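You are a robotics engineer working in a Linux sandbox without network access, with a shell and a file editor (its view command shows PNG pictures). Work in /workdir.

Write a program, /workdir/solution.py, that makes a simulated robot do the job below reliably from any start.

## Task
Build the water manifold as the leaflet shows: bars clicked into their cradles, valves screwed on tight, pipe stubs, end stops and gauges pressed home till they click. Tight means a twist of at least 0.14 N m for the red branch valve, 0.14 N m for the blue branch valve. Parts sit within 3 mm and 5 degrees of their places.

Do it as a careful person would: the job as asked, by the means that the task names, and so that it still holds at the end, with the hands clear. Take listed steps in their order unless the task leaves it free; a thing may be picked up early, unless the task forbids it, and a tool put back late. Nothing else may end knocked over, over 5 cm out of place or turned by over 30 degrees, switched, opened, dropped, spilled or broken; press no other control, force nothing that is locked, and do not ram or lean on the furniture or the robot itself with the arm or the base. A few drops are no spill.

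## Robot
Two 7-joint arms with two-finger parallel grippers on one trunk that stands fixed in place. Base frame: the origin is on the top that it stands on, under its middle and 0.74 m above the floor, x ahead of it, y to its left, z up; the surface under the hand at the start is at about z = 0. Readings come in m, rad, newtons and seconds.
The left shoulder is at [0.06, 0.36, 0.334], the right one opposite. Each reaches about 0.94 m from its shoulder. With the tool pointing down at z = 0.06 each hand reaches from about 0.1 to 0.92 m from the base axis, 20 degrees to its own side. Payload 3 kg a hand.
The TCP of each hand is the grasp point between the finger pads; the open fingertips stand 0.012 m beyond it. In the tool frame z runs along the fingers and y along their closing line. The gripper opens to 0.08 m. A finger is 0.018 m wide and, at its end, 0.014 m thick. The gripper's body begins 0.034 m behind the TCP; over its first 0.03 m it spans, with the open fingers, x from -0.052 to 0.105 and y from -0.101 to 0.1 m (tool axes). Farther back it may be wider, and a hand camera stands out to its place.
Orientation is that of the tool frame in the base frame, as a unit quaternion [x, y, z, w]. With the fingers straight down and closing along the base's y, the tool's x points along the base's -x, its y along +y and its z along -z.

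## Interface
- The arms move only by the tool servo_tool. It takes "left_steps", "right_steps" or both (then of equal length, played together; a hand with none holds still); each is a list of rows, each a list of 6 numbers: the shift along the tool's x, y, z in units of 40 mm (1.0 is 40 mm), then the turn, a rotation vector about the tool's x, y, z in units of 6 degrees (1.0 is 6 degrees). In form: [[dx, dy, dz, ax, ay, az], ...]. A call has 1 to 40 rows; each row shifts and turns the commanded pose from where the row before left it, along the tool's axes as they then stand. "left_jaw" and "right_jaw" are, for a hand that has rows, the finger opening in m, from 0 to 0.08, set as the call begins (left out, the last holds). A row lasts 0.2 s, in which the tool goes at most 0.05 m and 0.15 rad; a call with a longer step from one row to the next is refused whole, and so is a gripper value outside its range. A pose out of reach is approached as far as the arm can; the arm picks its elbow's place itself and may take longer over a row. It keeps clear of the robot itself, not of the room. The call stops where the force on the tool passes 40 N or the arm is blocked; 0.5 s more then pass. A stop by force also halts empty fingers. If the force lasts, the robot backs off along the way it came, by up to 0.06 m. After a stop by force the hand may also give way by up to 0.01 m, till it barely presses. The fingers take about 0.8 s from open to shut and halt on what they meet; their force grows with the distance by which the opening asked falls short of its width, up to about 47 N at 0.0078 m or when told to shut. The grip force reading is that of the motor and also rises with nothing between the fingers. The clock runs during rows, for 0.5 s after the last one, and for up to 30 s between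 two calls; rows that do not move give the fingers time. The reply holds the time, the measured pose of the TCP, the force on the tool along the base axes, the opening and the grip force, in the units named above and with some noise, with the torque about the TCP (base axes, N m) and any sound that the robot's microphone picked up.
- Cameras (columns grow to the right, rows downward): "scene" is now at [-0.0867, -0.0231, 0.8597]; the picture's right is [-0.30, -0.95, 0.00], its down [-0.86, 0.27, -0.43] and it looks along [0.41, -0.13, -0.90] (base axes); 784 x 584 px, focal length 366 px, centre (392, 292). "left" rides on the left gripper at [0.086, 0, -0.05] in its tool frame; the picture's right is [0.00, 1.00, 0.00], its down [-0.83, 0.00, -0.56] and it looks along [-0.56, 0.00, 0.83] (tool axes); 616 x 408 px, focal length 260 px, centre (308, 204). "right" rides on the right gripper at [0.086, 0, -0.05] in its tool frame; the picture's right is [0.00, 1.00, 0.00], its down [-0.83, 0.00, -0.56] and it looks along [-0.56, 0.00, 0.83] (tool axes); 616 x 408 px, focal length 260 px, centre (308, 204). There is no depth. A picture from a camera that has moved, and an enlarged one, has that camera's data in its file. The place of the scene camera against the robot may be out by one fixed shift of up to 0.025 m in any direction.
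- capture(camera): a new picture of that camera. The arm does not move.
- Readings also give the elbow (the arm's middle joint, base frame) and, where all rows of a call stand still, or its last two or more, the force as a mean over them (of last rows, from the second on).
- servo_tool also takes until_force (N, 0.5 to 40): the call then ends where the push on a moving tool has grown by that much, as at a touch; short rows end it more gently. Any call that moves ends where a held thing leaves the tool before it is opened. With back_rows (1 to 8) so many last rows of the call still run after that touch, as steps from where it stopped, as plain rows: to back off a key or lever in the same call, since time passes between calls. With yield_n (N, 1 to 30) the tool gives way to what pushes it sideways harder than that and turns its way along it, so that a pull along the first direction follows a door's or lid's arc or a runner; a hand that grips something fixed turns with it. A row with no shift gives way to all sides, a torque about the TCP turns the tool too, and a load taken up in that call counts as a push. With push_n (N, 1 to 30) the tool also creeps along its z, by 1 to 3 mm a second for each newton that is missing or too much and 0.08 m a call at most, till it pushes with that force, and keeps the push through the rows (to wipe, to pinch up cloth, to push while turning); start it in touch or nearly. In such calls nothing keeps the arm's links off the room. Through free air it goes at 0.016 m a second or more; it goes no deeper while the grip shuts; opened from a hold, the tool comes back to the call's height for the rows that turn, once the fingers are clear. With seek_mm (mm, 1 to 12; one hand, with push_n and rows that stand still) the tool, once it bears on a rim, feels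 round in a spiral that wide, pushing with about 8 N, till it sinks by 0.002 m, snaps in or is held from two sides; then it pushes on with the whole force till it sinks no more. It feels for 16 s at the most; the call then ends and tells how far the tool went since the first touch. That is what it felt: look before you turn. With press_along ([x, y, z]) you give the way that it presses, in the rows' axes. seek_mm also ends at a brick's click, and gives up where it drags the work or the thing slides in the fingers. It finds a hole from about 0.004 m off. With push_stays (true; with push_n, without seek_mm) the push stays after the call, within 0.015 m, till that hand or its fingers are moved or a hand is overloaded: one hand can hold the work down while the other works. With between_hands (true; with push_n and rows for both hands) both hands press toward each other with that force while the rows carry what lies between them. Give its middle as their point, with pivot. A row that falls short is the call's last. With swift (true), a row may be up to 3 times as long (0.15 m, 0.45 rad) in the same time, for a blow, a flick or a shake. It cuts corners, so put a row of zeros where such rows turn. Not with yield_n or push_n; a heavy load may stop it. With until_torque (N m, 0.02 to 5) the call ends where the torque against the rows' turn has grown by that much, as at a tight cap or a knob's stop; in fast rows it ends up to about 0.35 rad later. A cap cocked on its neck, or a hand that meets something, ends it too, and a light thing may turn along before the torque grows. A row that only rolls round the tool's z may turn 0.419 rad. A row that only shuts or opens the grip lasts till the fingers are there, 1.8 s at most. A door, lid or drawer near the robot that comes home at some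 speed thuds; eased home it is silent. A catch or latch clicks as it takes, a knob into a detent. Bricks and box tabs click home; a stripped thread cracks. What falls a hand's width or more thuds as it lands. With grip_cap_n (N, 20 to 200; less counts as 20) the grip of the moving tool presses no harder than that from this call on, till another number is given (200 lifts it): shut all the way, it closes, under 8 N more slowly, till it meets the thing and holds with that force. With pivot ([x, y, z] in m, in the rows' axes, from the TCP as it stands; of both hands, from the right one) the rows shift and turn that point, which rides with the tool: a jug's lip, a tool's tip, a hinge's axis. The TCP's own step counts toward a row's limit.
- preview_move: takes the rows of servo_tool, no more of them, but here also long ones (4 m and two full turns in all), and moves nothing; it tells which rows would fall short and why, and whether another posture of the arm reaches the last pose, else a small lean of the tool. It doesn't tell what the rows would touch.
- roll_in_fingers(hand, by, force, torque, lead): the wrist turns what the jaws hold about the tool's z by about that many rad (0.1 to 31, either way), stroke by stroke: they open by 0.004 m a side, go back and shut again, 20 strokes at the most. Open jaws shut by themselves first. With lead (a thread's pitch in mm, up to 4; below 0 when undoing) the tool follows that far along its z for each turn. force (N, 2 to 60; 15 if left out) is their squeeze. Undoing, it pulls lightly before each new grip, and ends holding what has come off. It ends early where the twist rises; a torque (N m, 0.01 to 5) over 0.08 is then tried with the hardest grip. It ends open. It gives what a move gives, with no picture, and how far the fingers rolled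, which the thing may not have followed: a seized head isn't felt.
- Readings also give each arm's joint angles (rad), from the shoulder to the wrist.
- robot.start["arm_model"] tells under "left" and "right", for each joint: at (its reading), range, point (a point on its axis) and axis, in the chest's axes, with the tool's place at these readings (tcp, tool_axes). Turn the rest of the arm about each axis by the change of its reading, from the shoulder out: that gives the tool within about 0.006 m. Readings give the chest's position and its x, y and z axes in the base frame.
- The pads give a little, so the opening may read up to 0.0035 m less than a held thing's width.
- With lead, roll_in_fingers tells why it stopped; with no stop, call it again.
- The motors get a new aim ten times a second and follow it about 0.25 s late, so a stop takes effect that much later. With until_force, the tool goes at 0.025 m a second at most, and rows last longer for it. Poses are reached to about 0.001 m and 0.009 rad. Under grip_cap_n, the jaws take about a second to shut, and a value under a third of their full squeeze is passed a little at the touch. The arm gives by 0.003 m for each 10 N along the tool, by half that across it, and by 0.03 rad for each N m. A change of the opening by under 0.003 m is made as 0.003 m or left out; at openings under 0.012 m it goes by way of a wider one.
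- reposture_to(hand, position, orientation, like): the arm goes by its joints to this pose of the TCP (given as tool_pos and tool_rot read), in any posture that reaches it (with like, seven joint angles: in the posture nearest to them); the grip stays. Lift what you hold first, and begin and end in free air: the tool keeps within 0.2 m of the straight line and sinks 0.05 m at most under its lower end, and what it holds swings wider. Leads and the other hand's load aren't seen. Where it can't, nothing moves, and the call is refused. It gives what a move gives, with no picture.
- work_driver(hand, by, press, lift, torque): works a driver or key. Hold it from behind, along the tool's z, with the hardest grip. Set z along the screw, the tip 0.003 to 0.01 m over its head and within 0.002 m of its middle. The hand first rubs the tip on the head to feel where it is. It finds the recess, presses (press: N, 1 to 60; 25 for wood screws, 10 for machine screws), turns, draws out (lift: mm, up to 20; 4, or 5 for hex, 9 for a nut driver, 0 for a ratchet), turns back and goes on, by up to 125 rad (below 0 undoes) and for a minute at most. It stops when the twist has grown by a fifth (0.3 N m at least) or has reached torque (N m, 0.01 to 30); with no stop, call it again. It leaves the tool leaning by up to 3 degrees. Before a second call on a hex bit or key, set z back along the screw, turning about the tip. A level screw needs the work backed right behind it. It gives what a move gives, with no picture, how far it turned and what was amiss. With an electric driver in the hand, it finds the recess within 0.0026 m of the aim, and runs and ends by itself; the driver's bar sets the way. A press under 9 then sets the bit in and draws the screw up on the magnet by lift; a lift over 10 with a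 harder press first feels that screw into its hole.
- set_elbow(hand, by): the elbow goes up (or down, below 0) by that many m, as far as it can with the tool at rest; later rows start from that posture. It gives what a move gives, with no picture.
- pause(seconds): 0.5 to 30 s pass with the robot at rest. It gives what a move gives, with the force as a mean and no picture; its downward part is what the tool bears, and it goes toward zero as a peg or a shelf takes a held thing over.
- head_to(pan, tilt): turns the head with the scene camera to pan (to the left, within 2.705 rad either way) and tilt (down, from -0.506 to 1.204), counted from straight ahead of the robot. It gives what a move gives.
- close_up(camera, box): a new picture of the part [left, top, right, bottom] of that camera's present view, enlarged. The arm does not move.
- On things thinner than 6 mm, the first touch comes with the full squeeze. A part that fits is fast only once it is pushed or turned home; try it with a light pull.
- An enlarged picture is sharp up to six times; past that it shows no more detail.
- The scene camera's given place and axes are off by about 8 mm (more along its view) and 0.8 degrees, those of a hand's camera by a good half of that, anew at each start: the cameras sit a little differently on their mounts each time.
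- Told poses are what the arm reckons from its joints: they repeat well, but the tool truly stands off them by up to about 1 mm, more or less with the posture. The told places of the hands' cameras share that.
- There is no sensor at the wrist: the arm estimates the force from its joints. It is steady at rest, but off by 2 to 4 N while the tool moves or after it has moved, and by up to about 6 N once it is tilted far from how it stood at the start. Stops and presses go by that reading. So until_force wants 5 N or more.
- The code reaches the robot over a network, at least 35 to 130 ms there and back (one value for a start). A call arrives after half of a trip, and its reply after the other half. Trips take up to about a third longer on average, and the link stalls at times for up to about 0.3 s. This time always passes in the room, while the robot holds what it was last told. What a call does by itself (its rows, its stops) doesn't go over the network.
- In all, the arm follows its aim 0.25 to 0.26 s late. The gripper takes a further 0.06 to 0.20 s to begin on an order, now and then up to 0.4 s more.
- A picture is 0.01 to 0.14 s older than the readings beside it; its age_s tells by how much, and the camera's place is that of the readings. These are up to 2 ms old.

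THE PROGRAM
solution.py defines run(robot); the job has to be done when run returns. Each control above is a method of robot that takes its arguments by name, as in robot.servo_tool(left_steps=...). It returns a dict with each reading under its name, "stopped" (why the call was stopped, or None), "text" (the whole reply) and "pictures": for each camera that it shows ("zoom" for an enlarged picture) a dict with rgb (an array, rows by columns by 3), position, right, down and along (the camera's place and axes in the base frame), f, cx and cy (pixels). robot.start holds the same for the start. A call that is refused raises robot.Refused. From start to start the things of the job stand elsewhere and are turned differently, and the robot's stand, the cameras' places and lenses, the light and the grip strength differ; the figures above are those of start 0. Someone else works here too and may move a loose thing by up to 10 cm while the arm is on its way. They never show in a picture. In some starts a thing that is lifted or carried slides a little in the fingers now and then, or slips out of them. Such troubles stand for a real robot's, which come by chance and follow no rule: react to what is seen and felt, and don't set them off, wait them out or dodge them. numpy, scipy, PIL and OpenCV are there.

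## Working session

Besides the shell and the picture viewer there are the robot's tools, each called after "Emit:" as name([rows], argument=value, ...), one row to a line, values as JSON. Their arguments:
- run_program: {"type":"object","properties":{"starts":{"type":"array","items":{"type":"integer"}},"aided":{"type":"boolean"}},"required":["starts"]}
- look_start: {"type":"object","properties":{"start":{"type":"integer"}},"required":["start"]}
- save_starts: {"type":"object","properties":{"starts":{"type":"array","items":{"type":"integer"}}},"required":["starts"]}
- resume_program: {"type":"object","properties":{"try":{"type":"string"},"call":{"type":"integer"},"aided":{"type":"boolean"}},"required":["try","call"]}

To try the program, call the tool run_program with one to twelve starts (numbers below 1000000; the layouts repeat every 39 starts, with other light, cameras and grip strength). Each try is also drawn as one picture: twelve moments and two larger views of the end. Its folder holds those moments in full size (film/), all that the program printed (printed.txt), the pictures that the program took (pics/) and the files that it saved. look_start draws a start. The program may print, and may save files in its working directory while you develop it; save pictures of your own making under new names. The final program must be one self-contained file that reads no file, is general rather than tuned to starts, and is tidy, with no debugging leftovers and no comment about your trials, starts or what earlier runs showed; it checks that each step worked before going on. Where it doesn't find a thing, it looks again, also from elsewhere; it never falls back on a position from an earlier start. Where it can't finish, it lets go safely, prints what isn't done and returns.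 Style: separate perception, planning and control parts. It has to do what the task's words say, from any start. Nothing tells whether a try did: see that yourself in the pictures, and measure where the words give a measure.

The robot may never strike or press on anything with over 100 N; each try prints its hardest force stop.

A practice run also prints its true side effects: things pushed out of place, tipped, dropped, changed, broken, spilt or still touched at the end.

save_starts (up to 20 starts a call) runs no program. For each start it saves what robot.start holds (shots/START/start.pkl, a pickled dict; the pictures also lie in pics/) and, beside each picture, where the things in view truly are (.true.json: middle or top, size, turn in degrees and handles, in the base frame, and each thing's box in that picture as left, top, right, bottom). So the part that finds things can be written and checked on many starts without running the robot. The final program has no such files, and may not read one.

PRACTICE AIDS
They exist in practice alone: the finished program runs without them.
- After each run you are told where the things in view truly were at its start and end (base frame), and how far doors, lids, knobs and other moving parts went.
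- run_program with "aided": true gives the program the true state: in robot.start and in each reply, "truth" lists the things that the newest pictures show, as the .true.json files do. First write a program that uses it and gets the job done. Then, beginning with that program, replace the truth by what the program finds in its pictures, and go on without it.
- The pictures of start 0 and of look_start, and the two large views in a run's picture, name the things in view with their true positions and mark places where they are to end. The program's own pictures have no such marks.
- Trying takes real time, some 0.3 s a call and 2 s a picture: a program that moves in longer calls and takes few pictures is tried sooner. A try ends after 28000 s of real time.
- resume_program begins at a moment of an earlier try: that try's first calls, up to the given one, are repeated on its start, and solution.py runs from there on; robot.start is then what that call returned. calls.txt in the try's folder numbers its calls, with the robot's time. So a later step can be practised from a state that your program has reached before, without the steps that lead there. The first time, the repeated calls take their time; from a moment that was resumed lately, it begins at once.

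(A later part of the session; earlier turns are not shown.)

```bash
cd /workdir && cat src/26_find.py
```

```text
# ======================================================================================
# Perception: finding things
# ======================================================================================

# By how much a new guess must outdo what was seen before.
TRUST = {"end stop": 1.4}


class Sheet:
    """A view laid flat on a level just above the bench, for matching stencils of the parts."""
    CELL, LEVEL, PAD = 2 * MM, 0.02, 130

    def __init__(self, view, area, known, see_through=False):
        self.eye, self.origin = view.eye, np.asarray(area[0]) - self.PAD * self.CELL
        x, y = np.meshgrid(*(np.arange(a, b, self.CELL) for a, b in zip(*area)))
        points = np.stack([x, y, np.full_like(x, self.LEVEL)], -1)
        share = view.sample(view.project(points)) * (view.shows(points) & view.steep(points))[..., None]
        self.share = np.pad(share, ((self.PAD, self.PAD), (self.PAD, self.PAD), (0, 0)))
        for thing in known:
            self.blank(thing, see_through and thing.kind != "leaflet")

    def cells(self, points):
        """Where points appear on the sheet."""
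        ray = points - self.eye
        on_level = self.eye + ray * (self.LEVEL - self.eye[2]) / np.minimum(ray[..., 2:], -0.01)
        return (on_level[..., :2] - self.origin) / self.CELL

    def blank(self, thing, own_colours=False):
        """Wipes a thing off the sheet, or only the colours that it may show itself."""
        shown = {WOOD: [], BRASS: [BRASS, WHITE], RED: [RED, BRASS], BLUE: [BLUE, WHITE]} if own_colours else {}
        for solid in thing.shape.solids:
            ring = cv2.convexHull(self.cells(carry(thing.pose, solid.corners)).round().astype(np.int32))
            mask = np.zeros(self.share.shape[:2], np.uint8)
            cv2.fillConvexPoly(mask, ring, 1)
            cv2.polylines(mask, [ring], True, 1, 2)
            self.share[mask > 0] *= ~np.isin(range(7), shown.get(solid.colour, range(7)))

    def stencil(self, shape, pose, colours):
        """Weights for each colour, with a rim that should not show it, and the corner cell."""
        corners = [carry(pose, s.corners) for s in shape.solids]
        cells = [self.cells(c) for c in corners]
        low = np.concatenate(cells).min(0).astype(int) - 4
        size = np.concatenate(cells).max(0).astype(int) + 5 - low
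        label = np.zeros(size[::-1] * 2, np.uint8)
        for k in np.argsort([-np.linalg.norm(c.mean(0) - self.eye) for c in corners]):
            ring = cv2.convexHull((cells[k] - low + 0.25).astype(np.float32) * 2)
            cv2.fillConvexPoly(label, (ring * 16).astype(np.int32), int(shape.colours[k]), shift=4)
        rim = cv2.dilate(label, np.ones((11, 11))).astype(bool) & ~cv2.dilate(label, np.ones((3, 3))).astype(bool)
        weights = np.stack([TELLING[c] * (label == c) - 0.6 / len(colours) * rim for c in colours], -1)
        return cv2.resize(weights.astype(np.float32), size.tolist(), interpolation=cv2.INTER_AREA), low

    def matches(self, kind, colour, rests, low, high):
        """For each way of resting, the best place with the middle between two cells: (gain, thing, rest)."""
        shape = shape_of(kind, colour)
        colours = [c for c in set(shape.colours) if TELLING[c] > 0]
        middle = (low + high) // 2
        place = self.origin + middle * self.CELL
        x0, y0 = np.maximum(low - self.PAD, 0)
        evidence = (self.share[y0:high[1] + self.PAD, x0:high[0] + self.PAD] @ LIKENESS[colours].T).clip(-1, 1)
        found = []
        for rest in rests:
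            best = (0.0, None, rest)
            for yaw in rest.yaws:
                pose = shift(*place) @ spin(EZ, yaw) @ rest.pose
                weights, corner = self.stencil(shape, pose, colours)
                x, y = corner + low - middle - (x0, y0)
                width, height = weights.shape[1::-1] + high - low
                window = evidence[max(y, 0):y + height, max(x, 0):x + width]
                if window.shape[:2] == (height, width):
                    _, score, _, at = cv2.minMaxLoc(cv2.matchTemplate(window, weights, cv2.TM_CCORR))
                    gain = score - 0.35 * np.abs(weights).sum()
                    if gain > best[0]:
                        best = (gain, Thing(kind, colour, shift(*(at + low - middle) * self.CELL) @ pose), rest)
            if best[1]:
                found.append(best)
        return found

    def blobs(self, colours):
        """Patches of these colours: first cell, last cell, and the area of each colour (m2)."""
        mask = (self.share[..., colours].sum(-1) > 0.5).astype(np.uint8)
        for cleaning in (cv2.MORPH_CLOSE, cv2.MORPH_OPEN):
            mask = cv2.morphologyEx(mask, cleaning, np.ones((3, 3)))
        count, labels, stats, _ = cv2.connectedComponentsWithStats(mask)
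        for k in range(1, count):
            x, y, w, h, cells = stats[k]
            if cells >= 40:
                inside = cv2.dilate((labels[y - 3:y + h + 3, x - 3:x + w + 3] == k).astype(np.uint8), np.ones((7, 7)))
                areas = self.share[y - 3:y + h + 3, x - 3:x + w + 3][inside > 0].sum(0) * self.CELL ** 2
                yield np.array([x, y]), np.array([x + w, y + h]), areas

    def guesses(self, kinds):
        """Explains the sheet's coloured patches by things of these kinds: lists of rivals, the best first."""
        colours = list({c for kind in kinds for c in shape_of(*kind).colours if c < GREY})
        found, tried = [], set()
        for _ in range(5):
            for low, high, areas in [b for b in self.blobs(colours) if (*b[0], *b[1]) not in tried]:
                matches = [match for kind, colour in kinds if could_be(kind, colour, areas)
                           for match in self.matches(kind, colour, rest_poses(kind), low, high)]
                matches.sort(key=lambda match: -match[0])
                if not matches:
                    tried.add((*low, *high))
                    continue
                rivals = []
                for gain, thing, rest in matches[:4]:
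                    if (high - low).max() * self.CELL > 2 * thing.shape.radius + 0.04:
                        cell = ((thing.middle[:2] - self.origin) / self.CELL).astype(int)
                        closer = self.matches(thing.kind, thing.colour, [rest], cell - 8, cell + 8)
                        thing = closer[0][1] if closer else thing
                    rivals += [thing] * int(gain > 0.55 * matches[0][0])
                found.append(rivals)
                self.blank(rivals[0])
        return found


def could_be(kind, colour, areas):
    """Whether a patch holds enough of the colours that a kind of thing must show (mm2)."""
    needs = {"board": {WOOD: 15000}, "rack": {WOOD: 2000}, "bar": {BRASS: 2000, colour: 300},
             "valve": {BRASS: 250, colour: 50}, "end stop": {BRASS: 200}, "gauge": {}}.get(kind, {colour: 400})
    if kind == "gauge" and areas[WHITE] < 300 * MM ** 2:
        needs = {BRASS: 200}
    return all(areas[c] > a * MM ** 2 for c, a in needs.items())


def overlap(a, b):
    """Whether two things would take up the same room; a stub may stand in a rack."""
    if np.linalg.norm(a.middle - b.middle) > a.shape.radius + b.shape.radius:
        return False
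    if "rack" in (a.kind, b.kind) and (a.racked or b.racked):
        return False
    points = np.r_[a.shape.points, a.shape.cores]
    return b.shape.distance(carry(inverse(b.pose) @ a.pose, points)).min() < -4.5 * MM


def merit(thing, views, others, least):
    """How much of the pictures a thing explains; 0 unless one of them bears it out this well."""
    ratings = [agreement(thing, [view], others) for view in views]
    if thing.kind == "valve" and thing.axis[2] > 0.9:  # its tall flanks mirror the bench
        least *= 0.6
    if max(score * (shown > 0.3) for score, _, shown in ratings) < least:
        return 0.0
    if min(score * (shown > 0.7) for score, _, shown in ratings) < -0.5:
        return 0.0
    odd = thing.axis[2] < -0.5 or (thing.kind in ROUND and thing.axis[2] < 0.9)
    rolled = thing.kind == "valve" and abs(thing.pose[2, 0]) > 0.3
    gains = [(score - 0.2) * size / ((view.eye - thing.middle) ** 2).sum()
             for view, (score, size, _) in zip(views, ratings)]
    return (0.8 if odd else 0.9 if rolled else 1.0) * sum(gains)


def choose(rated, known):
    """The best of some rated things that have room beside each other and the known ones."""
    found = []
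    for gain, thing in sorted(rated, key=lambda r: -r[0]):
        if gain > 0 and not any(overlap(thing, o) for o in known + found):
            found.append(thing)
    return found


class Glimpse:
    """The part of a view round an end stop, in cells of a millimetre."""
    # What brass, any other colour but the bench's, and dark brass count in a cell, and what the cell costs, where it
    # should show: the ring, brass that mirrors the lit room, the bore, brass that mirrors the bench, and nothing.
    WORTH = np.array([(-0.3, 1.6, 0, -0.5), (2.1, 0.7, -1.2, -1), (1, 0.7, 1.5, -1.2), (1.5, 0.7, 0.8, -1),
                      (-0.5, 0, 0, 0)], np.float32)
    SLACK = 4

    def __init__(self, view, middle, others):
        across, axes = np.arange(-25, 26) * MM, turn_onto(EZ, middle - view.eye)[:3, :2]
        points = middle + np.stack(np.meshgrid(across, across), -1) @ axes.T
        pixels = view.project(points).astype(np.float32)
        share = view.sample(pixels)
        level = cv2.remap(view.rgb[..., 0].astype(np.float32), pixels, None, cv2.INTER_LINEAR)
        brass = share[..., BRASS]
        depth, owner, _, colour = (a.reshape(brass.shape) for a in view.trace(pixels.reshape(-1, 2), others))
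        bright = np.percentile(level[brass >= min(brass.max(), 0.8)], 80) + 1
        coloured = np.where(owner < 0, 1 - brass - share[..., BENCH], 0.25 * (1 - brass))
        self.cells = np.stack([brass, coloured, brass * soft((0.62 - level / bright) / 0.2), 1 + 0 * brass], -1)
        self.cells[(depth < np.linalg.norm(middle - view.eye)) | (colour == BRASS) | ~view.shows(points)] = 0
        self.eye, self.rays = view.eye, view.rays(pixels[self.SLACK:-self.SLACK, self.SLACK:-self.SLACK])

    def likelihood(self, pose):
        """How well an end stop near a pose explains the cells."""
        shape = shape_of("end stop", BRASS)
        eye, rays = carry(inverse(pose), self.eye), self.rays.reshape(-1, 3) @ pose[:3, :3]
        depths = shape.hit(eye, rays)
        on = np.isfinite(depths.min(1))
        rays, depths, part = rays[on], depths[on], np.full(len(on), 4)
        planes, points = shape.planes[depths.argmin(1)], eye + rays * depths.min(1)[:, None]
        faces = ((planes[..., :3] * points[:, None]).sum(-1) + planes[..., 3]).argmax(1)
        normals = planes[np.arange(len(rays)), faces, :3]
        mirrors_room = (rays - 2 * (normals * rays).sum(1)[:, None] * normals) @ pose[2, :3] > 0
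        part[on] = np.where(depths.argmin(1) % 2, np.where(mirrors_room, 1, 3), depths.argmin(1))
        worth = self.WORTH[part].reshape(*self.rays.shape[:2], 4)
        return cv2.matchTemplate(self.cells.astype(np.float32), worth, cv2.TM_CCORR).max()


def check_end_stop(stop, views, others, is_new):
    """Finds out which way up an end stop is, which its outline hardly tells; gives whether it looks like one at all."""
    clear = [view for view in views if view.true_to_colour(stop) and agreement(stop, [view], others)[2] > 0.6]
    clear = sorted(clear, key=lambda view: -unit(view.eye - stop.middle)[2])[:3]
    if not clear:
        return True
    glimpses = [Glimpse(view, stop.middle, without(others, stop)) for view in clear]
    place = shift(*stop.middle[:2], stop.points[:, 2].min())

    def rating(pose):
        favour = 10 * (pose[2, 2] > 0.9) + (3 if is_new else 25) * (pose is stop.pose)
        return np.mean([glimpse.likelihood(pose) for glimpse in glimpses]) + favour
    poses = [stop.pose] + [place @ spin(EZ, yaw) @ rest.pose for rest in rest_poses("end stop") for yaw in rest.yaws]
    score, best = max(((rating(pose), pose) for pose in poses), key=lambda r: r[0])
    if best is not stop.pose:
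        stop.pose = best
        fit_on_bench(stop, clear, others)
    return score > 200 or not is_new


def check_bar(bar, views, others):
    """Finds out which way up a bar is; only its studs tell, where they stand out from its body."""
    body, stud = Shape(bar.shape.solids[:-3]), Shape(bar.shape.solids[-2:-1])
    beside = without(others, bar) + [Thing(bar.kind, bar.colour, bar.pose, body)]

    def gain(pose):
        studs = [Thing(bar.kind, bar.colour, pose @ shift(k * STUD_PITCH), stud) for k in (-1, 0, 1)]
        return sum((score - 0.1) * size for score, size, _ in (agreement(s, views, beside) for s in studs))
    rolled = bar.pose @ spin(EX, np.array([1, 2, 3]) * np.pi / 2, BAR_TOP / 2 * EZ)
    best = max(rolled[rolled[:, 2, 2] > -0.5], key=gain)
    if gain(best) > gain(bar.pose) + 30 * MM ** 2:
        bar.pose = best
        fit_on_bench(bar, views, others)


def discover(views, kinds, known, area, former=()):
    """The things of some kinds (with their colours) beside the known ones; former ones may stay."""
    rated = []
    for thing in former:
        fit_on_bench(thing, views, known + list(former))
        rated.append((TRUST.get(thing.kind, 1.08) * merit(thing, views, known + list(former), 0.25), thing))
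    for view in views:
        guesses = Sheet(view, area, known).guesses(kinds)
        for thing in itertools.chain(*guesses):
            others = known + [rivals[0] for rivals in guesses if not overlap(rivals[0], thing)]
            support = fit_on_bench(thing, [view], others)
            least = 0.5 if thing.kind == "gauge" and thing.axis[2] > -0.9 else 0.25
            if support > least and within(thing.middle, area, 0.01):
                rated.append((merit(thing, views, others, 0.55), thing))
    found = choose(rated, known)
    found = [t for k, t in enumerate(found) if t in former or merit(t, views, known + found[:k], 0.4) > 0]
    for bar in [t for t in found if t.kind == "bar"]:
        check_bar(bar, views, known + found)
    return [t for t in found if t.kind != "end stop" or check_end_stop(t, views, known + found, t not in former)]


def find_board(view, known):
    """The board in a view, told from other wood by its cradles; None if it isn't there."""
    for board in discover([view], [("board", WOOD)], known, ((0.05, -0.6), (0.6, 0.6))):
        score, _, shown = agreement(Thing("board", WOOD, board.pose, Shape(board.shape.solids[1:])), [view], known)
        if score > 0.5 and shown > 0.45:
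            return board
    return None


def find_stray(kind, colour, views, known, area):
    """A part that has fallen onto other things, and may lie at any height and slope; None if there is none."""
    def fitness(thing):
        score, size, _ = agreement(thing, views, known)
        return (score - 0.2) * size
    starts, rated = [], []
    for view in views:
        for guess in itertools.chain(*Sheet(view, area, known, see_through=True).guesses([(kind, colour)])):
            ray = (view.eye - guess.middle) / (view.eye - guess.middle)[2]
            higher = [Thing(kind, colour, shift(*height * ray) @ guess.pose) for height in np.arange(0, 0.1, 0.012)]
            starts.append(max(((fitness(t), t) for t in higher), key=lambda r: r[0]))
    for _, start in sorted(starts, key=lambda r: -r[0])[:6]:
        across = unit(np.cross(start.pose[:3, 0] if kind == "bar" else start.axis, EZ) + 1e-6 * EX)
        for slope in np.array([0, 1, -1]) * (10 if kind == "bar" else 35) * DEG:
            thing = Thing(kind, colour, spin(across, slope, start.middle) @ start.pose)
            support = fit_freely(thing, views, known)
            if support > 0.3 and thing.points[:, 2].min() > -4 * MM:
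                rated.append((support * merit(thing, views, known, 0.5), thing))
    return next(iter(choose(rated, known)), None)


def at_rest(kind, pose, floor):
    """The pose in which a thing comes to rest on a level floor, let go just above it."""
    def tilt(rest):
        up = rest.pose[2, :3]
        if kind in ROUND:
            return abs(np.arccos(up[2]) - np.arccos(pose[2, 2].clip(-1, 1)))
        return np.arccos(np.clip(up @ pose[2, :3], -1, 1))
    shape, rest = shape_of(kind, RED), min(rest_poses(kind), key=tilt)
    middle = carry(pose, shape.middle)
    along = np.argmin(np.abs(rest.pose[2, :3])) if abs(rest.pose[2, 2]) > 0.9 else 2
    yaw = heading(pose[:3, along]) - heading(rest.pose[:3, along])
    return shift(*middle[:2], floor) @ spin(EZ, yaw) @ rest.pose


def holes_of(rack):
    return [rack.pose @ shift(x, 0, RACK_FLOOR) for x in RACK_HOLES]


def stub_in(hole, things):
    return next((t for t in things if t.racked and np.linalg.norm(t.pose[:3, 3] - hole[:3, 3]) < 25 * MM), None)


def fit_lean(stub, hole, views, others):
    """Fits a stub that leans in a rack's hole."""
    pivot = carry(hole, (RACK_TOP - RACK_FLOOR) / 2 * EZ)
    stub.pose = shift(*pivot) @ turn_onto(EZ, stub.axis) @ shift(*-pivot) @ hole
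    fit(stub, views, others, frame(p=pivot), (0, 0, 0, 0.08, 0.08, 0))


def find_leaning(kind, colour, views, known):
    """A stub that has fallen back into a rack, and leans there; None if there is none."""
    rated = []
    for hole in [hole for rack in known if rack.kind == "rack" for hole in holes_of(rack) if not stub_in(hole, known)]:
        rivals = [Thing(kind, colour, hole @ spin(flat(way), lean * DEG, (RACK_TOP - RACK_FLOOR) / 2 * EZ))
                  for lean in (4, 8, 12) for way in ALL_ROUND]
        stub = max(rivals, key=lambda rival: agreement(rival, views, known)[0])
        fit_lean(stub, hole, views, known)
        rated.append((merit(stub, views, known, 0.4), stub))
    return next(iter(choose(rated, known)), None)


def stubs_in(rack, views, known, former):
    """The stubs in a rack's holes, new ones taken for short; former ones stay unless the pictures deny them."""
    views, found = [view for view in views if view.true_to_colour(rack)], []
    for hole in holes_of(rack):
        same = stub_in(hole, former)
        others = known + without(former, same)
        if same:
            if same.axis[2] < np.cos(2 * DEG) and views:
                fit_lean(same, hole, views, others)
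            else:
                same.pose = hole
            score, _, shown = agreement(Thing("short stub", same.colour, same.pose), views, others)
            if score > -0.3 or shown < 0.4:
                found.append(same)
                continue
        rivals = [Thing("short stub", colour, hole) for colour in ROWS if views]
        found += choose([(merit(stub, views, others, 0.4), stub) for stub in rivals], known)
    return found


def told_by_length(stubs, colour, views, known):
    """The racked stubs of one colour, the long one being that whose upper end the pictures bear out best."""
    def gain(stub):
        usable = [view for view in views if view.true_to_colour(stub)]
        score, size, _ = agreement(Thing("long stub", colour, stub.pose, upper_end), usable, known + short)
        return (score - 0.5) * size + 150 * MM ** 2 * (stub.kind == "long stub")
    upper_end = Shape([rod(colour, 8, *np.array(list(LENGTHS.values())) / MM)], 3 * MM)
    short = [Thing("short stub", stub.colour, stub.pose) for stub in stubs]
    stubs = [stub for stub in stubs if stub.colour == colour]
    left, tallest = PARTS - Counter((t.kind, t.colour) for t in known), max(stubs, key=gain, default=None)
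    has_long = stubs and left["long stub", colour] and (gain(tallest) > 0 or len(stubs) > left["short stub", colour])
    kinds = ["long stub" if has_long and stub is tallest else "short stub" for stub in stubs]
    return [stub if stub.kind == kind else Thing(kind, colour, stub.pose) for stub, kind in zip(stubs, kinds)]


def find_leaflet(views, board):
    """The leaflet behind the board: the pose in which its card's rim parts pale from coloured."""
    corners = shape_of("leaflet", WHITE).solids[0].corners[[0, 2, 3, 1]]
    share = np.linspace(0.02, 0.98, 16)[:, None, None]
    rim = corners + share * (np.roll(corners, -1, 0) - corners)
    inward = unit(np.roll(corners, -2, 0) - np.roll(corners, -1, 0))
    best = np.array([board.pose[0, 3] + 0.24, board.pose[1, 3], 0.0])
    for step, counts in ((0.016, (9, 13, 8)), (0.006, (3, 3, 3)), (0.003, (3, 3, 3))):
        tries = best + step * np.array(list(itertools.product(*(range(-n, n + 1) for n in counts)))) * (1, 1, 3)
        poses = frame(rot(EZ, tries[:, 2]), tries * (1, 1, 0))
        inner, outer = (carry(poses, (rim + side * step * inward).reshape(-1, 3)) for side in (1, -1))
        score = np.zeros(len(tries))
        for view in views:
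            pale = [view.sample(view.project(p)) @ np.array([0, 0, 0, 0, 0, 1, 0.7]) for p in (inner, outer)]
            score += ((pale[0] - pale[1]) * (view.shows(inner) & view.shows(outer))).sum(1)
        best = tries[score.argmax()]
    return Thing("leaflet", WHITE, poses[score.argmax()]) if score.max() > 8 else None
```

```bash
cd /workdir && cat src/70_skills.py
```

```text
# ======================================================================================
# Control: handling the parts
# ======================================================================================

THREAD_TURNS = 3
THREAD_PUSH = 13  # N, to set a valve on the start of its thread
TOUCH = 6  # N, a force that is surely more than the reading's error
WEIGHTS = {"bar": 5.5, "valve": 2.0}  # N; the other parts weigh next to nothing
# A part that has gone in stands less than this above its place.
SUNK = {**dict.fromkeys(DEPTHS, 13 * MM), "bar": 3.5 * MM, "valve": 8.3 * MM}


class Astray(Setback):
    """A part is not where it was put."""

    def __init__(self, part):
        super().__init__(f"the {part} is not where it was put")
        self.part = part


class Fitter:
    """Takes parts, sets them down, puts them on and presses them home."""

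    def __init__(self, pilot, planner):
        self.pilot, self.planner = pilot, planner
        self.body, self.scene = pilot.body, pilot.scene
        self.move = self.hold = None  # the move whose part is in a hand, and how it sits there

    # --- Taking and leaving -----------------------------------------------------------

    def approach(self, move):
        """Goes over a part and looks; gives the tool pose to take it in, or None if things have changed."""
        hand, thing, planned = move.hand, move.thing, move.thing.pose
        self.pilot.go_empty(move.pick, move.grasp.opening)
        views = self.pilot.look(hand)
        self.scene.update(views, thing.middle, 0.1)
        if thing in self.scene.loose and not self.scene.confirm(thing, views):
            self.scene.loose.remove(thing)
        tool = thing.pose @ inverse(planned) @ move.grasp.tool
        distance, angle = gap(tool, move.grasp.tool)
        if thing in self.scene.loose and distance < 8 * MM and angle < 10 * DEG and np.isfinite(
                crowding(self.pilot.room(hand), tool[None], Load(move.grasp.opening), PICK_LIFT, 0.7 * MM)[0]):
            return tool
        return None

    def lower(self, hand, tool, force=9):
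        """Brings the tool gently to a pose; gives how far above it a touch stopped it."""
        stopped = self.body.glide(hand, tool, until_force=force)
        if stopped and self.body.tool(hand)[2, 3] - tool[2, 3] > 2 * MM:
            before = self.body.force(hand)[2]
            self.body.stay(hand, 2)
            if max(before, self.body.force(hand)[2]) < 3:
                stopped = self.body.glide(hand, tool, until_force=force)
        return max(self.body.tool(hand)[2, 3] - tool[2, 3], 0.0) if stopped else 0.0

    def lift(self, hand, height):
        return self.body.glide(hand, raised(self.body.aims[hand], height), step=0.012)

    def take(self, move, tool):
        body, hand = self.body, move.hand
        body.glide(hand, raised(tool, PICK_LIFT), still=1)
        if self.lower(hand, raised(tool, 1 * MM)) > 2 * MM:
            raise Setback(f"something is in the way to the {move.thing}")
        body.settle(hand, tool)
        off = (inverse(body.tool(hand)) @ tool)[:3, 3] * (1 - EY)
        body.stay(hand, jaw=0.0)
        if abs(body.width(hand) + 1 * MM - move.grasp.width) > 4.5 * MM:
            body.stay(hand, jaw=move.grasp.opening)
            raise Setback(f"the fingers missed the {move.thing}")
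        self.scene.loose.remove(move.thing)
        self.move, self.hold = move, shift(*off) @ move.grasp.hold
        if move.way != "slide":
            self.lift(hand, PICK_LIFT)
        self.check_grip()
        if move.way != "slide" and move.thing.kind == "bar":
            self.study_hold()

    def check_grip(self):
        if self.body.width(self.move.hand) < self.move.grasp.width - 9 * MM:
            raise Setback(f"the {self.move.thing} slipped out of the fingers")

    def held(self):
        return Thing(self.move.thing.kind, self.move.thing.colour, self.body.tool(self.move.hand) @ self.hold)

    def bring(self, station):
        self.pilot.go(station, Load(self.body.width(station.hand), self.move.thing, self.hold))
        self.check_grip()

    def study_hold(self):
        """Sees how the part sits in the fingers; gives the views."""
        hand = self.move.hand
        views = self.pilot.look(hand, close=True)
        self.check_grip()
        part = self.held()
        if fit_in_hand(part, self.body.tool(hand), self.body.width(hand), views, self.scene.things) > 0.2:
            self.hold = inverse(self.body.tool(hand)) @ part.pose
        return views

    def release(self, lift):
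        """Opens the fingers and raises the hand; gives the pose that the part was left in."""
        move, pose = self.move, self.held().pose
        self.body.stay(move.hand, jaw=move.grasp.opening)
        self.move = None
        self.lift(move.hand, lift)
        return pose

    def set_down(self, station, target):
        """Leaves the held part in a pose on the bench."""
        move, hand = self.move, self.move.hand
        self.bring(station)
        self.scene.update(self.study_hold(), target[:3, 3], 0.1, [self.held()])
        floor = carry(target, move.thing.shape.corners)[:, 2].min()
        for tool in [*between(station.tool, target @ inverse(self.hold), 3)[::-1], station.tool]:
            tool = raised(tool, floor - 0.5 * MM - carry(tool @ self.hold, move.thing.shape.corners)[:, 2].min())
            fall = 1 * MM - carry(tool, Load(move.grasp.opening).shape.corners)[:, 2].min()
            if fall <= 0:
                break
        tool = raised(tool, max(fall, 0))
        self.body.glide(hand, raised(tool, station.lift), still=1)
        zero = self.body.force(hand)
        short = self.lower(hand, tool)
        self.check_grip()
        if short > 10 * MM and not (move.thing.racked and self.seek(hand, tool) < 10 * MM):
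            raise Setback(f"something is where the {move.thing} was to go")
        self.bear(hand, zero, 1)
        self.leave(station.lift)

    def leave(self, lift):
        """Lets go of a part on the bench, and looks how it came to rest."""
        thing, hand = self.move.thing, self.move.hand
        thing.pose = self.release(lift)
        thing.pose = at_rest(thing.kind, thing.pose, BOARD_TOP * self.scene.on_board(thing))
        self.scene.loose.append(thing)
        if not self.scene.confirm(thing, self.pilot.look(hand)):
            self.scene.loose.remove(thing)
            self.pilot.look_over(thing.middle)

    def slide(self, move):
        stopped = self.body.glide(move.hand, raised(move.target @ inverse(self.hold), 0.5 * MM), step=0.008, turn=0.05,
                                  until_force=20)
        self.leave(move.drop.lift)
        if stopped:
            raise Setback(f"the {move.thing} would not slide")

    # --- Putting on -------------------------------------------------------------------

    def aim(self, place):
        """Looks at the held part and at what it goes on; gives the tool pose that has the part home."""
        views, nominal = self.study_hold(), place.base.part if place.base else self.scene.board
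        base = Thing(nominal.kind, nominal.colour, nominal.pose)
        turn = 0.0 if base.kind in ROUND else 0.1 if base.kind == "valve" else 0.004
        others = without(self.scene.things, nominal) + [self.held()]
        if fit(base, views, others, frame(p=base.middle), (1.5 * MM, 1.5 * MM, 0, 0, 0, turn)) < 0.15:
            base.pose = nominal.pose
            score, _, shown = agreement(base, views, others)
            if place.base and self.body.pops and score < -0.3 and shown > 0.2:
                raise Astray(nominal)
        moved = base.pose @ inverse(nominal.pose)
        if base.kind == "valve":  # how its lever stands doesn't matter to a stub
            moved = frame(p=base.pose[:3, 3] - nominal.pose[:3, 3])
        return moved @ self.move.target @ inverse(self.hold)

    def seek(self, hand, home):
        """Feels round for the hole; gives how far above home the tool then is."""
        tool = self.body.tool(hand)
        self.body.stay(hand, 3, push_n=10, seek_mm=5, press_along=(-tool[2, :3]).tolist())
        return self.body.tool(hand)[2, 3] - home[2, 3]

    def feel_down(self, hand, zero, floor, least, force=TOUCH):
        """Lowers the tool till it bears on something or is this far over a floor; gives how far over it is.

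        It gives way sideways, and takes shorter steps near the floor and in touch.
        """
        body = self.body
        for _ in range(24):
            excess, height = body.force(hand) - zero, body.tool(hand)[2, 3] - floor
            sideways = GIVE[:2] * excess[:2] * (np.linalg.norm(excess[:2]) > 4)
            step = 3 * MM if height > 5 * MM and excess[2] < 4 else 1.2 * MM
            if height < least or excess[2] > force or body.nudge(hand, (*sideways, -step)):
                break
        return body.tool(hand)[2, 3] - floor

    def put_on(self, place):
        """Lowers the held part into its place; gives the force reading of no touch, and the tool's home height."""
        body, hand, kind = self.body, self.move.hand, place.part.kind
        for height in DEPTHS[kind] + np.array([18, 5]) * MM:
            home = self.aim(place)
            if gap(home, self.move.drop.tool)[1] > 20 * DEG:
                raise Setback(f"the {place.part} has turned in the fingers")
            stopped = body.glide(hand, raised(home, height), step=0.008, still=2, until_force=12)
            if stopped and gap(body.tool(hand), raised(home, height))[0] > 4 * MM:
                raise Setback(f"something is where the {place.part} was to go")
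        body.settle(hand, raised(home, height))
        body.nudge(hand, -2 * MM * EZ)
        zero, level, floor = body.force(hand), body.moment(hand), home[2, 3]
        self.feel_down(hand, zero, floor, 8 * MM)
        borne_at = np.cross(EZ, body.moment(hand) - level)
        rim = 12 * MM if kind == "bar" else SUNK[kind]
        for least, force in ((-3 * MM, TOUCH), (rim, 2 * TOUCH), (-3 * MM, TOUCH)):  # a firmer push finds a chamfer
            height = self.feel_down(hand, zero, floor, least, force)
        if height > rim:
            self.seek(hand, home)
        if kind == "bar":
            along = place.part.pose[:3, 0]
            self.ease_in(hand, zero, floor, -np.copysign(1, borne_at @ along) * along)
        self.check_grip()
        return zero, floor

    def ease_in(self, hand, zero, floor, direction):
        """Draws a bar whose end rests on a cradle's wall along till it drops in: one way, then the other."""
        for way, steps in ((direction, 5), (-direction, 9)):
            for _ in range(steps):
                if self.feel_down(hand, zero, floor, -3 * MM) < SUNK["bar"]:
                    return
                if (zero - self.body.force(hand)) @ way > 12 or self.body.nudge(hand, 1 * MM * way):
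                    break

    def bear(self, hand, zero, wanted, clicks=np.inf):
        """Makes the hand press down with a force, giving way sideways, unless so many clicks are in before.

        It reckons with the stiffest arm when it eases off, so that it never pulls.
        """
        for _ in range(7):
            excess = self.body.force(hand) - zero - wanted * EZ
            settled = abs(excess[2]) < 2.5 and np.linalg.norm(excess[:2]) < 4
            give = GIVE * (1, 1, 0.4 if excess[2] > 0 else 0.7)
            if settled or self.body.clicks >= clicks or self.body.nudge(hand, give * excess):
                break

    def press(self, hand, zero, clicks, most=34):
        """Presses down harder and harder till so many clicks are in, and tells whether they are."""
        for wanted in np.linspace(12, most - zero[2], 6):
            self.bear(hand, zero, wanted, clicks)
        return self.body.clicks >= clicks

    def mount(self, place):
        """Puts the held part on and lets go.

        Only a round part that has slid right in is clicked home in the hand: any other would strain the bar's catch.
        """
        body, hand, kind, lift = self.body, self.move.hand, place.part.kind, self.move.drop.lift
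        self.bring(self.move.drop)
        clicks = body.clicks + (kind != "valve")
        for _ in range(3):
            zero, floor = self.put_on(place)
            height = body.tool(hand)[2, 3] - floor
            if height < SUNK[kind]:
                if kind == "valve":
                    self.bear(hand, zero, THREAD_PUSH)
                elif kind != "bar" and height < 4 * MM:
                    self.press(hand, zero, clicks)
                self.bear(hand, zero, WEIGHTS.get(kind, 3) + 4)
                place.clicks = clicks
                self.scene.mounted.append(place.part)
                self.release(lift)
                return
            self.lift(hand, floor + DEPTHS[kind] + 15 * MM - body.aims[hand][2, 3])
        raise Setback(f"the {place.part} does not go in")

    def press_home(self, part, clicks):
        """Presses on a mounted part with the shut fingers till so many clicks are in."""
        body, station = self.body, self.planner.pressing_station(part)
        if station is None:
            raise OutOfReach(f"no hand gets over the {part}")
        hand = station.hand
        self.go(station, 0.0)
        self.lower(hand, raised(station.tool, SUNK[part.kind] + 7 * MM))
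        body.nudge(hand, -2 * MM * EZ)
        zero = body.force(hand)
        there = self.feel_down(hand, zero, station.tool[2, 3], -6 * MM) > -5 * MM
        if there and not self.press(hand, zero, clicks, 37):
            body.nudge(hand, -3 * MM * EZ)
        self.lift(hand, station.hover[2, 3] - body.aims[hand][2, 3])
        if not there:
            raise Astray(part)

    def go(self, station, opening):
        """Takes an empty hand to a station, which is shunned from then on if that fails."""
        self.planner.shunned.append(station)
        self.pilot.go_empty(station, opening)
        self.planner.shunned.pop()


class Screwer:
    """Screws a valve down, stroke by stroke, by the flats of its neck.

    A tight valve forces the jaws apart as they turn on. That is felt, and it keeps the twist within bounds.
    The thread has whole turns, so the lever ends up the way it stood when the thread was started.
    """
    HEIGHT, OPENING = VALVE_TOP + 6.5 * MM, 36 * MM  # there the jaws clear the lever of a valve not yet down
    SQUEEZE, LEAN = 28, 1.5 * MM  # N in the grip; how far the hand is pushed down against the arm's give
    LEG = 20 * DEG  # so far it turns between two readings of the jaws
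    RISE = 6.3 * MM  # lifts a valve well off its thread, not off its stud
    START_LEEWAY, END_LEEWAY = 2.5 * DEG, 4.3 * DEG  # so far askew the lever may stand

    def __init__(self, fitter, place):
        self.fitter, self.body, self.place, self.valve = fitter, fitter.body, place, place.part
        found = fitter.planner.turning_station(carry(self.valve.pose, self.HEIGHT * EZ), self.OPENING)
        if found is None:
            raise OutOfReach(f"no hand has room to turn the {self.valve}")
        self.station, self.back, self.on = found
        self.hand, self.angle = self.station.hand, 0.0

    def roll(self, angle, offset=None):
        self.angle += angle
        return self.body.roll(self.hand, angle, offset)

    def study(self):
        """The valve on its stud, as the hand above sees it from both sides of its lever."""
        views, rated, valve = [], [], self.valve
        middle, aside = (self.back + self.on) / 2, np.array([35, -35]) * DEG
        facing = middle + wrap(heading(self.station.tool[:3, 0]) - heading(valve.pose[:3, 0]) - middle)
        for angle in np.clip(facing, self.back + aside[0], self.on - aside[0]) + aside:
            self.roll(angle - self.angle)
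            views += self.fitter.pilot.look(self.hand, close=True)[1:]
        others = without(self.fitter.scene.things, valve)
        for yaw in ALL_ROUND[::2]:
            seen = Thing(valve.kind, valve.colour, valve.pose @ shift(z=2 * MM) @ spin(EZ, yaw))
            rated.append((agreement(seen, views, others)[0], seen))
        seen = max(rated, key=lambda r: r[0])[1]
        fit(seen, views, others, seen.pose, (1 * MM, 1 * MM, 3 * MM, 0, 0, 0.3))
        if agreement(seen, views, others)[0] < 0.15 and not self.place.turns:
            raise Astray(valve)
        return seen

    def come_down(self, seen, angle):
        """Lowers the open jaws round the neck, square to the first pair of flats from a roll angle on."""
        body, hand = self.body, self.hand
        square = heading(body.aims[hand][:3, 0]) - heading(seen.pose[:3, 0]) - NECK_FLATS / 2
        self.roll(angle - self.angle + (square + self.angle - angle) % NECK_FLATS)
        tool = frame(pointing_down(heading(-body.aims[hand][:3, 0])), (*seen.pose[:2, 3], self.station.tool[2, 3]))
        if self.fitter.lower(hand, tool) > 2 * MM:
            raise Setback(f"something is in the way to the {self.valve}")
        body.settle(hand, tool)

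    def askew(self, seen):
        """By how much the lever has to turn clockwise to stand as the leaflet shows it."""
        return wrap(heading(seen.pose[:3, 0]) - heading(self.valve.pose[:3, 0]))

    def restart_thread(self, seen, turn):
        """Lifts the valve off the start of its thread, and sets it on again turned clockwise by an angle."""
        body, hand = self.body, self.hand
        self.come_down(seen, min(self.back + max(-turn, 0), self.on - NECK_FLATS))
        free = body.tool(hand)[:3, 3]
        body.stay(hand, jaw=0.0, grip_cap_n=self.SQUEEZE)
        gripped = body.tool(hand)[:3, 3]
        body.nudge(hand, (*(gripped - free)[:2], gripped[2] + self.RISE - body.aims[hand][2, 3]))
        self.roll(np.clip(self.angle + turn, self.back, self.on) - self.angle, np.zeros(3))
        body.nudge(hand, (2.5 * MM - self.RISE) * EZ)
        zero = body.force(hand)
        for push in (THREAD_PUSH, WEIGHTS["valve"] + 4):
            self.fitter.bear(hand, zero, push)
        body.stay(hand, jaw=self.OPENING, grip_cap_n=200)
        self.fitter.lift(hand, self.station.lift)

    def set_lever(self):
        """Makes sure that a valve starts its thread with the lever right; gives it as it is then seen."""
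        for tries_left in (2, 1, 0):
            seen = self.study()
            if self.place.turns or abs(self.askew(seen)) < self.START_LEEWAY or not tries_left:
                return seen
            self.restart_thread(seen, self.askew(seen))

    def stroke(self, way, most):
        """Grips the valve and turns it, following it, by some turns at most; tells whether it has met an end."""
        body, hand, widths, at_end = self.body, self.hand, [], False
        free, share = body.tool(hand)[:3, 3], way * self.LEG / (2 * np.pi)
        body.stay(hand, jaw=0.0, grip_cap_n=200 if self.place.tight else self.SQUEEZE)
        body.nudge(hand, -self.LEAN * EZ)
        while self.back <= self.angle + way * self.LEG <= self.on and len(widths) * abs(share) < most and not at_end:
            widths.append(body.width(hand))
            pulled = (body.tool(hand)[:3, 3] - free) * (1, 1, 0)
            free = free + pulled
            if self.roll(way * self.LEG, pulled):
                break
            at_end = body.width(hand) > min(widths) + 0.5 * MM
        body.stay(hand, jaw=self.OPENING, grip_cap_n=200)
        body.nudge(hand, self.LEAN * EZ)
        self.place.turns += len(widths) * share
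        return at_end

    def drive(self, seen, way):
        """Turns the valve clockwise if the way is 1, back and off its thread if it is -1; tells if it met an end."""
        place, first, at_end = self.place, self.back if way > 0 else self.on - NECK_FLATS, False
        last = place.turns + way * (THREAD_TURNS + 1)
        self.come_down(seen, first)
        while way * (last - place.turns) > 0 and not at_end:
            self.roll(-((self.angle - first) // NECK_FLATS) * NECK_FLATS)
            at_end = self.stroke(way, abs(last - place.turns))
            place.tight = False
        if way < 0 and place.turns < 0.5:
            place.turns = 0.0
        self.fitter.lift(self.hand, self.station.lift)
        return at_end

    def screw(self):
        """Screws the valve tight. If its thread took late and the lever ends askew, it undoes it and starts over."""
        place = self.place
        self.fitter.go(self.station, self.OPENING)
        for tries_left in (2, 1, 0):
            at_end = self.drive(self.set_lever(), 1)
            seen = self.study()
            is_down = place.turns > THREAD_TURNS - 0.5 or seen.pose[2, 3] - self.valve.pose[2, 3] < 2 * MM
            place.tight = at_end and is_down
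            if not place.tight or abs(self.askew(seen)) < self.END_LEEWAY or not tries_left:
                return
            self.drive(seen, -1)
```

```bash
cd /workdir && cat src/80_job.py src/62_pilot.py
```

```text
# ======================================================================================
# The job
# ======================================================================================

class Job:
    """Works through the leaflet, and deals with what goes wrong on the way."""

    def __init__(self, robot):
        self.body = Body(robot)
        self.pilot = Pilot(self.body)
        self.scene = self.pilot.scene
        self.planner = Planner(self.body.arms, self.scene, self.body.posture)
        self.fitter = Fitter(self.pilot, self.planner)
        self.places, self.mendings = [], 0

    def carry_out(self, move, place=None):
        """Makes a move, unless the look before it shows that it has to be planned anew."""
        fitter = self.fitter
        try:
            tool = fitter.approach(move)
            if tool is None:
                if move.thing not in self.scene.loose and self.scene.missing():
                    self.planner.shunned.append(move.pick)
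                    self.pilot.look_over(move.thing.middle)
                return
            fitter.take(move, tool)
            if move.way == "mount":
                fitter.mount(place)
            elif move.way == "slide":
                fitter.slide(move)
            else:
                fitter.set_down(move.drop, move.target)
        except Setback as setback:
            self.planner.shunned += [move.drop if fitter.move else move.pick] * (1 + isinstance(setback, OutOfReach))
            self.recover(move.hand, setback)

    def recover(self, hand, setback):
        """Puts back what a hand still holds, gets it clear, and looks how things stand."""
        fitter, where = self.fitter, self.body.tool(hand)[:3, 3]
        if where[2] < 0.25:
            fitter.lift(hand, 0.04)
        if fitter.move and self.body.width(hand) > 5 * MM:
            where = fitter.move.thing.middle
            try:
                fitter.set_down(fitter.move.pick, fitter.move.thing.pose)
            except Setback as new_setback:
                setback = new_setback
                self.let_go()
        fitter.move = None
        if isinstance(setback, Astray):
            where = setback.part.middle
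            self.undo(next(place for place in self.places if place.part is setback.part))
        if self.scene.missing() or not isinstance(setback, OutOfReach):
            self.pilot.look_over(where)

    def undo(self, place):
        """Counts a mounted part among the loose ones again, unless it is screwed on or carries another."""
        place.done = False
        if not place.turns and not any(p.base is place and p.part in self.scene.mounted for p in self.places):
            self.scene.mounted.remove(place.part)
            self.scene.loose.append(Thing(place.part.kind, place.part.colour, place.part.pose))
            place.clicks = 0

    def let_go(self):
        """Lowers a held part onto whatever is under it, and opens the fingers."""
        fitter = self.fitter
        if fitter.move:
            hand = fitter.move.hand
            tool = self.body.tool(hand)
            if self.body.width(hand) > 5 * MM:
                fitter.lower(hand, raised(tool, -fitter.held().points[:, 2].min()))
            fitter.release(PICK_LIFT)

    def fetch(self, place):
        """Gets a part to its place."""
        offsets = iter([(0, 0), (0.06, 0.06), (-0.04, -0.06)])
        for _ in range(14):
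            self.mend(place)
            if place.part in self.scene.mounted or (place.base and not place.base.done):
                return
            move = self.planner.next_move(place)
            if move:
                self.carry_out(move, place)
            elif (offset := next(offsets, None)) is None:
                return
            elif self.scene.missing():
                self.pilot.look_everywhere(offset)
            else:
                for part in self.planner.parts_for(place):
                    self.pilot.look_over(part.middle + np.r_[offset, 0])

    def attempt(self, skill, *arguments):
        try:
            skill(*arguments)
        except Setback as setback:
            self.recover(min(HANDS, key=lambda h: self.body.tool(h)[2, 3]), setback)

    def screw(self, place):
        Screwer(self.fitter, place).screw()

    def press(self, part, clicks):
        """Presses on a mounted part if a click is wanting."""
        if part in self.scene.mounted and self.body.clicks < clicks:
            self.attempt(self.fitter.press_home, part, clicks)

    def mend(self, place):
        """Presses the bars again, that of a place first, if a click is wanting and a thing was heard to spring out."""
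        clicks = max(place.clicks, self.clicks_due())
        if self.body.clicks >= clicks:
            self.mendings = 2 * self.body.pops
        elif self.mendings < 2 * self.body.pops:
            self.mendings += 1
            bars = [p.part for p in self.places if p.done and p.base is None]
            for bar in sorted(bars, key=lambda bar: bar is not place.bar):
                self.press(bar, clicks)

    def fasten(self, place):
        """Presses a mounted part till it clicks, or screws it tight. A bar that stays loose is to be put on anew."""
        is_valve = place.part.kind == "valve"
        for _ in range(3):
            if not is_valve:
                self.press(place.part, place.clicks)
            self.mend(place)
            if is_valve and place.part in self.scene.mounted and not place.tight and place.turns < 2 * THREAD_TURNS + 1:
                self.attempt(self.screw, place)
        if place.part in self.scene.mounted:
            place.done = place.tight if is_valve else self.body.clicks >= place.clicks
            if not place.done and place.base is None:
                self.undo(place)

    def clicks_due(self):
        return sum(place.done and place.part.kind != "valve" for place in self.places)

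    def work(self):
        self.pilot.survey()
        self.places = leaflet_steps(self.scene.board)
        for thing in list(self.planner.hemmed_in(self.places)):
            move = thing in self.scene.loose and self.planner.first_of([(thing, None, 1)])
            if move:
                self.carry_out(move)
        twice_over = [place for kind in DEPTHS for place in self.places * 2 if place.part.kind == kind]
        for place in twice_over + self.places:
            for _ in range(2):
                if not place.done and (place.base is None or place.base.done):
                    self.fetch(place)
                    self.fasten(place)
        for place in self.places:
            if place.done and place.part.kind in ("bar", "end stop", "gauge"):
                self.press(place.part, self.clicks_due())

    def finish(self):
        """Gets the hands clear, and tells what is left undone."""
        self.let_go()
        for hand in HANDS:
            try:
                self.pilot.park(hand)
            except Setback:
                self.fitter.lift(hand, 0.1)
        undone = [str(place.part) for place in self.places if not place.done]
        if self.body.clicks < self.clicks_due():
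            undone.append("a part that sprang out is not clicked in again")
        print("Not done: " + ", ".join(undone) if undone or not self.places else "The manifold is built.")


def run(robot):
    job = Job(robot)
    try:
        job.work()
    except (Setback, robot.Refused) as trouble:
        print(f"The work had to stop: {trouble}")
    job.finish()


# ======================================================================================
# Control: getting about and looking round
# ======================================================================================

class Pilot:
    """Takes the hands to places along free ways, one at a time, and looks from there."""

    def __init__(self, body):
        self.body = body
        self.scene = Scene([arm.foot for arm in body.arms.values()])
        self.cameras = {h: Camera(body.reading["pictures"][h], body.tool(h)) for h in HANDS}

    def room(self, hand, other_postures=None):
        arms, scene = self.body.arms, self.scene
        postures = self.body.posture(other(hand))[None] if other_postures is None else other_postures
        return Room(arms[hand], scene.things + scene.unseen, arms[other(hand)].balls(postures), scene.bench)

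    def move(self, hand, posture, tool=None, load=None):
        load = load or Load(self.body.width(hand))
        route = Router(self.room(hand), load, self.body.posture(hand), posture).route()
        if route is None:
            raise OutOfReach(f"the {hand} arm has no free way")
        self.body.travel(hand, route, tool)

    def park(self, hand, posture=PARKS[0]):
        if np.abs(self.body.posture(hand) - posture).max() > 0.2:
            self.move(hand, posture)

    def make_room(self, station, load):
        """Parks the other arm in the nearest posture that leaves room at a station."""
        def room_left(park):
            free = self.room(station.hand, park[None]).link_clearance(np.array([station.low, station.posture]), load)
            return min(free.min(), 10 * MM)
        idle = other(station.hand)
        parks = sorted(PARKS, key=lambda park: np.abs(park - self.body.posture(idle)).max())
        self.park(idle, max(parks, key=room_left))

    def go(self, station, load):
        self.make_room(station, load)
        self.move(station.hand, station.posture, station.hover, load)
        if station.lift and not self.body.reaches(station.hand, station.tool):
            raise OutOfReach(f"the {station.hand} hand can't get down there")

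    def go_empty(self, station, opening):
        """Takes an empty hand to a station. Its fingers open only there, where they are known to have room."""
        body, hand = self.body, station.hand
        body.set_jaws(hand, min(opening, body.width(hand)))
        self.go(station, Load(body.width(hand)))
        body.set_jaws(hand, opening)

    def shot(self, hand, picture):
        own = self.body.balls(hand)[:len(ARM_BALLS)]
        return Shot(picture, self.body.tool(hand), self.body.width(hand), np.r_[own, self.body.balls(other(hand))])

    def reach(self, hand, tools):
        """Takes a hand to the handiest of some tool poses and opens it wide, if it can get to one."""
        station = cheapest(stations(self.room(hand, PARKS), tools, Load(WIDE_OPEN), 0.0, self.body.posture(hand)))
        if station is None:
            return False
        try:
            self.go_empty(station, WIDE_OPEN)
        except Setback:
            return False
        self.body.rest()
        return True

    def shoot_over(self, hand, places, height=0.45):
        """Pictures straight down from above those of the places that the hand gets to."""
        return [self.shot(hand, self.body.fine_picture(hand)) for x, y in places
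                if self.reach(hand, self.cameras[hand].overhead((x, y, height), ALL_ROUND))]

    def seek_board(self):
        """Looks down on the middle of the bench till the board is seen."""
        for hand, x, y in (("left", 0.33, 0.0), ("left", 0.3, 0.2), ("right", 0.3, -0.2), ("right", 0.4, 0.0)):
            camera = self.cameras[hand]
            for shot in self.shoot_over(hand, [(x, y)], 0.5):
                camera.cast = colour_cast([camera.view(shot)], (0.3, 0.0))
                board = find_board(camera.view(shot), self.scene.fixed)
                if board:
                    return board
        raise Setback("the board is nowhere to be seen")

    def sweep(self, hand, offset=(0, 0)):
        """Pictures of one hand's half of the bench."""
        side, y = self.body.arms[hand].side, self.scene.board.middle[1]
        places = [(0.2, y + side * 0.12), (0.42, y + side * 0.12), (0.52, y + side * 0.42), (0.27, y + side * 0.45)]
        return self.shoot_over(hand, np.add(places + [(0.08, side * 0.62)] * int(side * y > -0.15), offset))

    def circle(self, hand):
        """Pictures of the board from all sides."""
        above = self.scene.board.middle + 0.15 * EZ
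        return [self.shot(hand, self.body.picture(hand)) for yaw in ALL_ROUND[3::6]
                if self.reach(hand, frame(pointing_down(yaw + np.array([0, -20, 20]) * DEG), above))]

    def survey(self):
        """Finds the board, learns how the cameras sit, and finds all that is on the bench."""
        scene, wide, board_poses = self.scene, [], []
        scene.set_board(self.seek_board())
        for hand, camera in self.cameras.items():
            far, near = self.sweep(hand), self.circle(hand)
            wide += camera.calibrate(far, near, scene.board) if far else []
            board_poses.append(scene.board.pose)
        scene.board.pose = between(*board_poses, 2)[0]
        leaflet = find_leaflet(wide, scene.board)
        scene.fixed += [leaflet] if leaflet else []
        scene.update(wide)
        scene.unseen = [] if leaflet else scene.unseen[1:]

    def look(self, hand, close=False):
        """What a hand's camera shows now; `close` adds an enlarged view of what is before the fingers."""
        self.body.rest()
        pictures = [self.body.picture(hand)]
        if close:
            h, w = pictures[0]["rgb"].shape[:2]
            pictures.append(self.body.picture(hand, (0.25 * w, 0.35 * h, 0.75 * w, 0.85 * h)))
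        return [self.cameras[hand].view(self.shot(hand, picture)) for picture in pictures]

    def views_over(self, place):
        """Views down on a place from one side after the other, by whichever hand gets there."""
        hands = sorted(HANDS, key=lambda h: abs(np.linalg.norm(self.body.arms[h].foot - place) - 0.4))
        offsets = ((0, 0), (0.04, 0.11), (0.04, -0.11), (0.13, 0), (-0.1, 0), (0.2, 0))
        for hand, offset in itertools.product(hands, offsets):
            yield from map(self.cameras[hand].view, self.shoot_over(hand, [place[:2] + offset], 0.38))

    def look_over(self, place):
        """Looks down on the things round a place from three sides."""
        views = list(itertools.islice(self.views_over(place), 3))
        self.scene.update(views, place, 0.22)
        self.scene.add_strays(views, place, 0.25)

    def look_everywhere(self, offset):
        """Looks the whole bench over for what is missing."""
        views = [camera.view(shot) for hand, camera in self.cameras.items() for shot in self.sweep(hand, offset)]
        self.scene.update(views)
        self.scene.add_strays(views)
```

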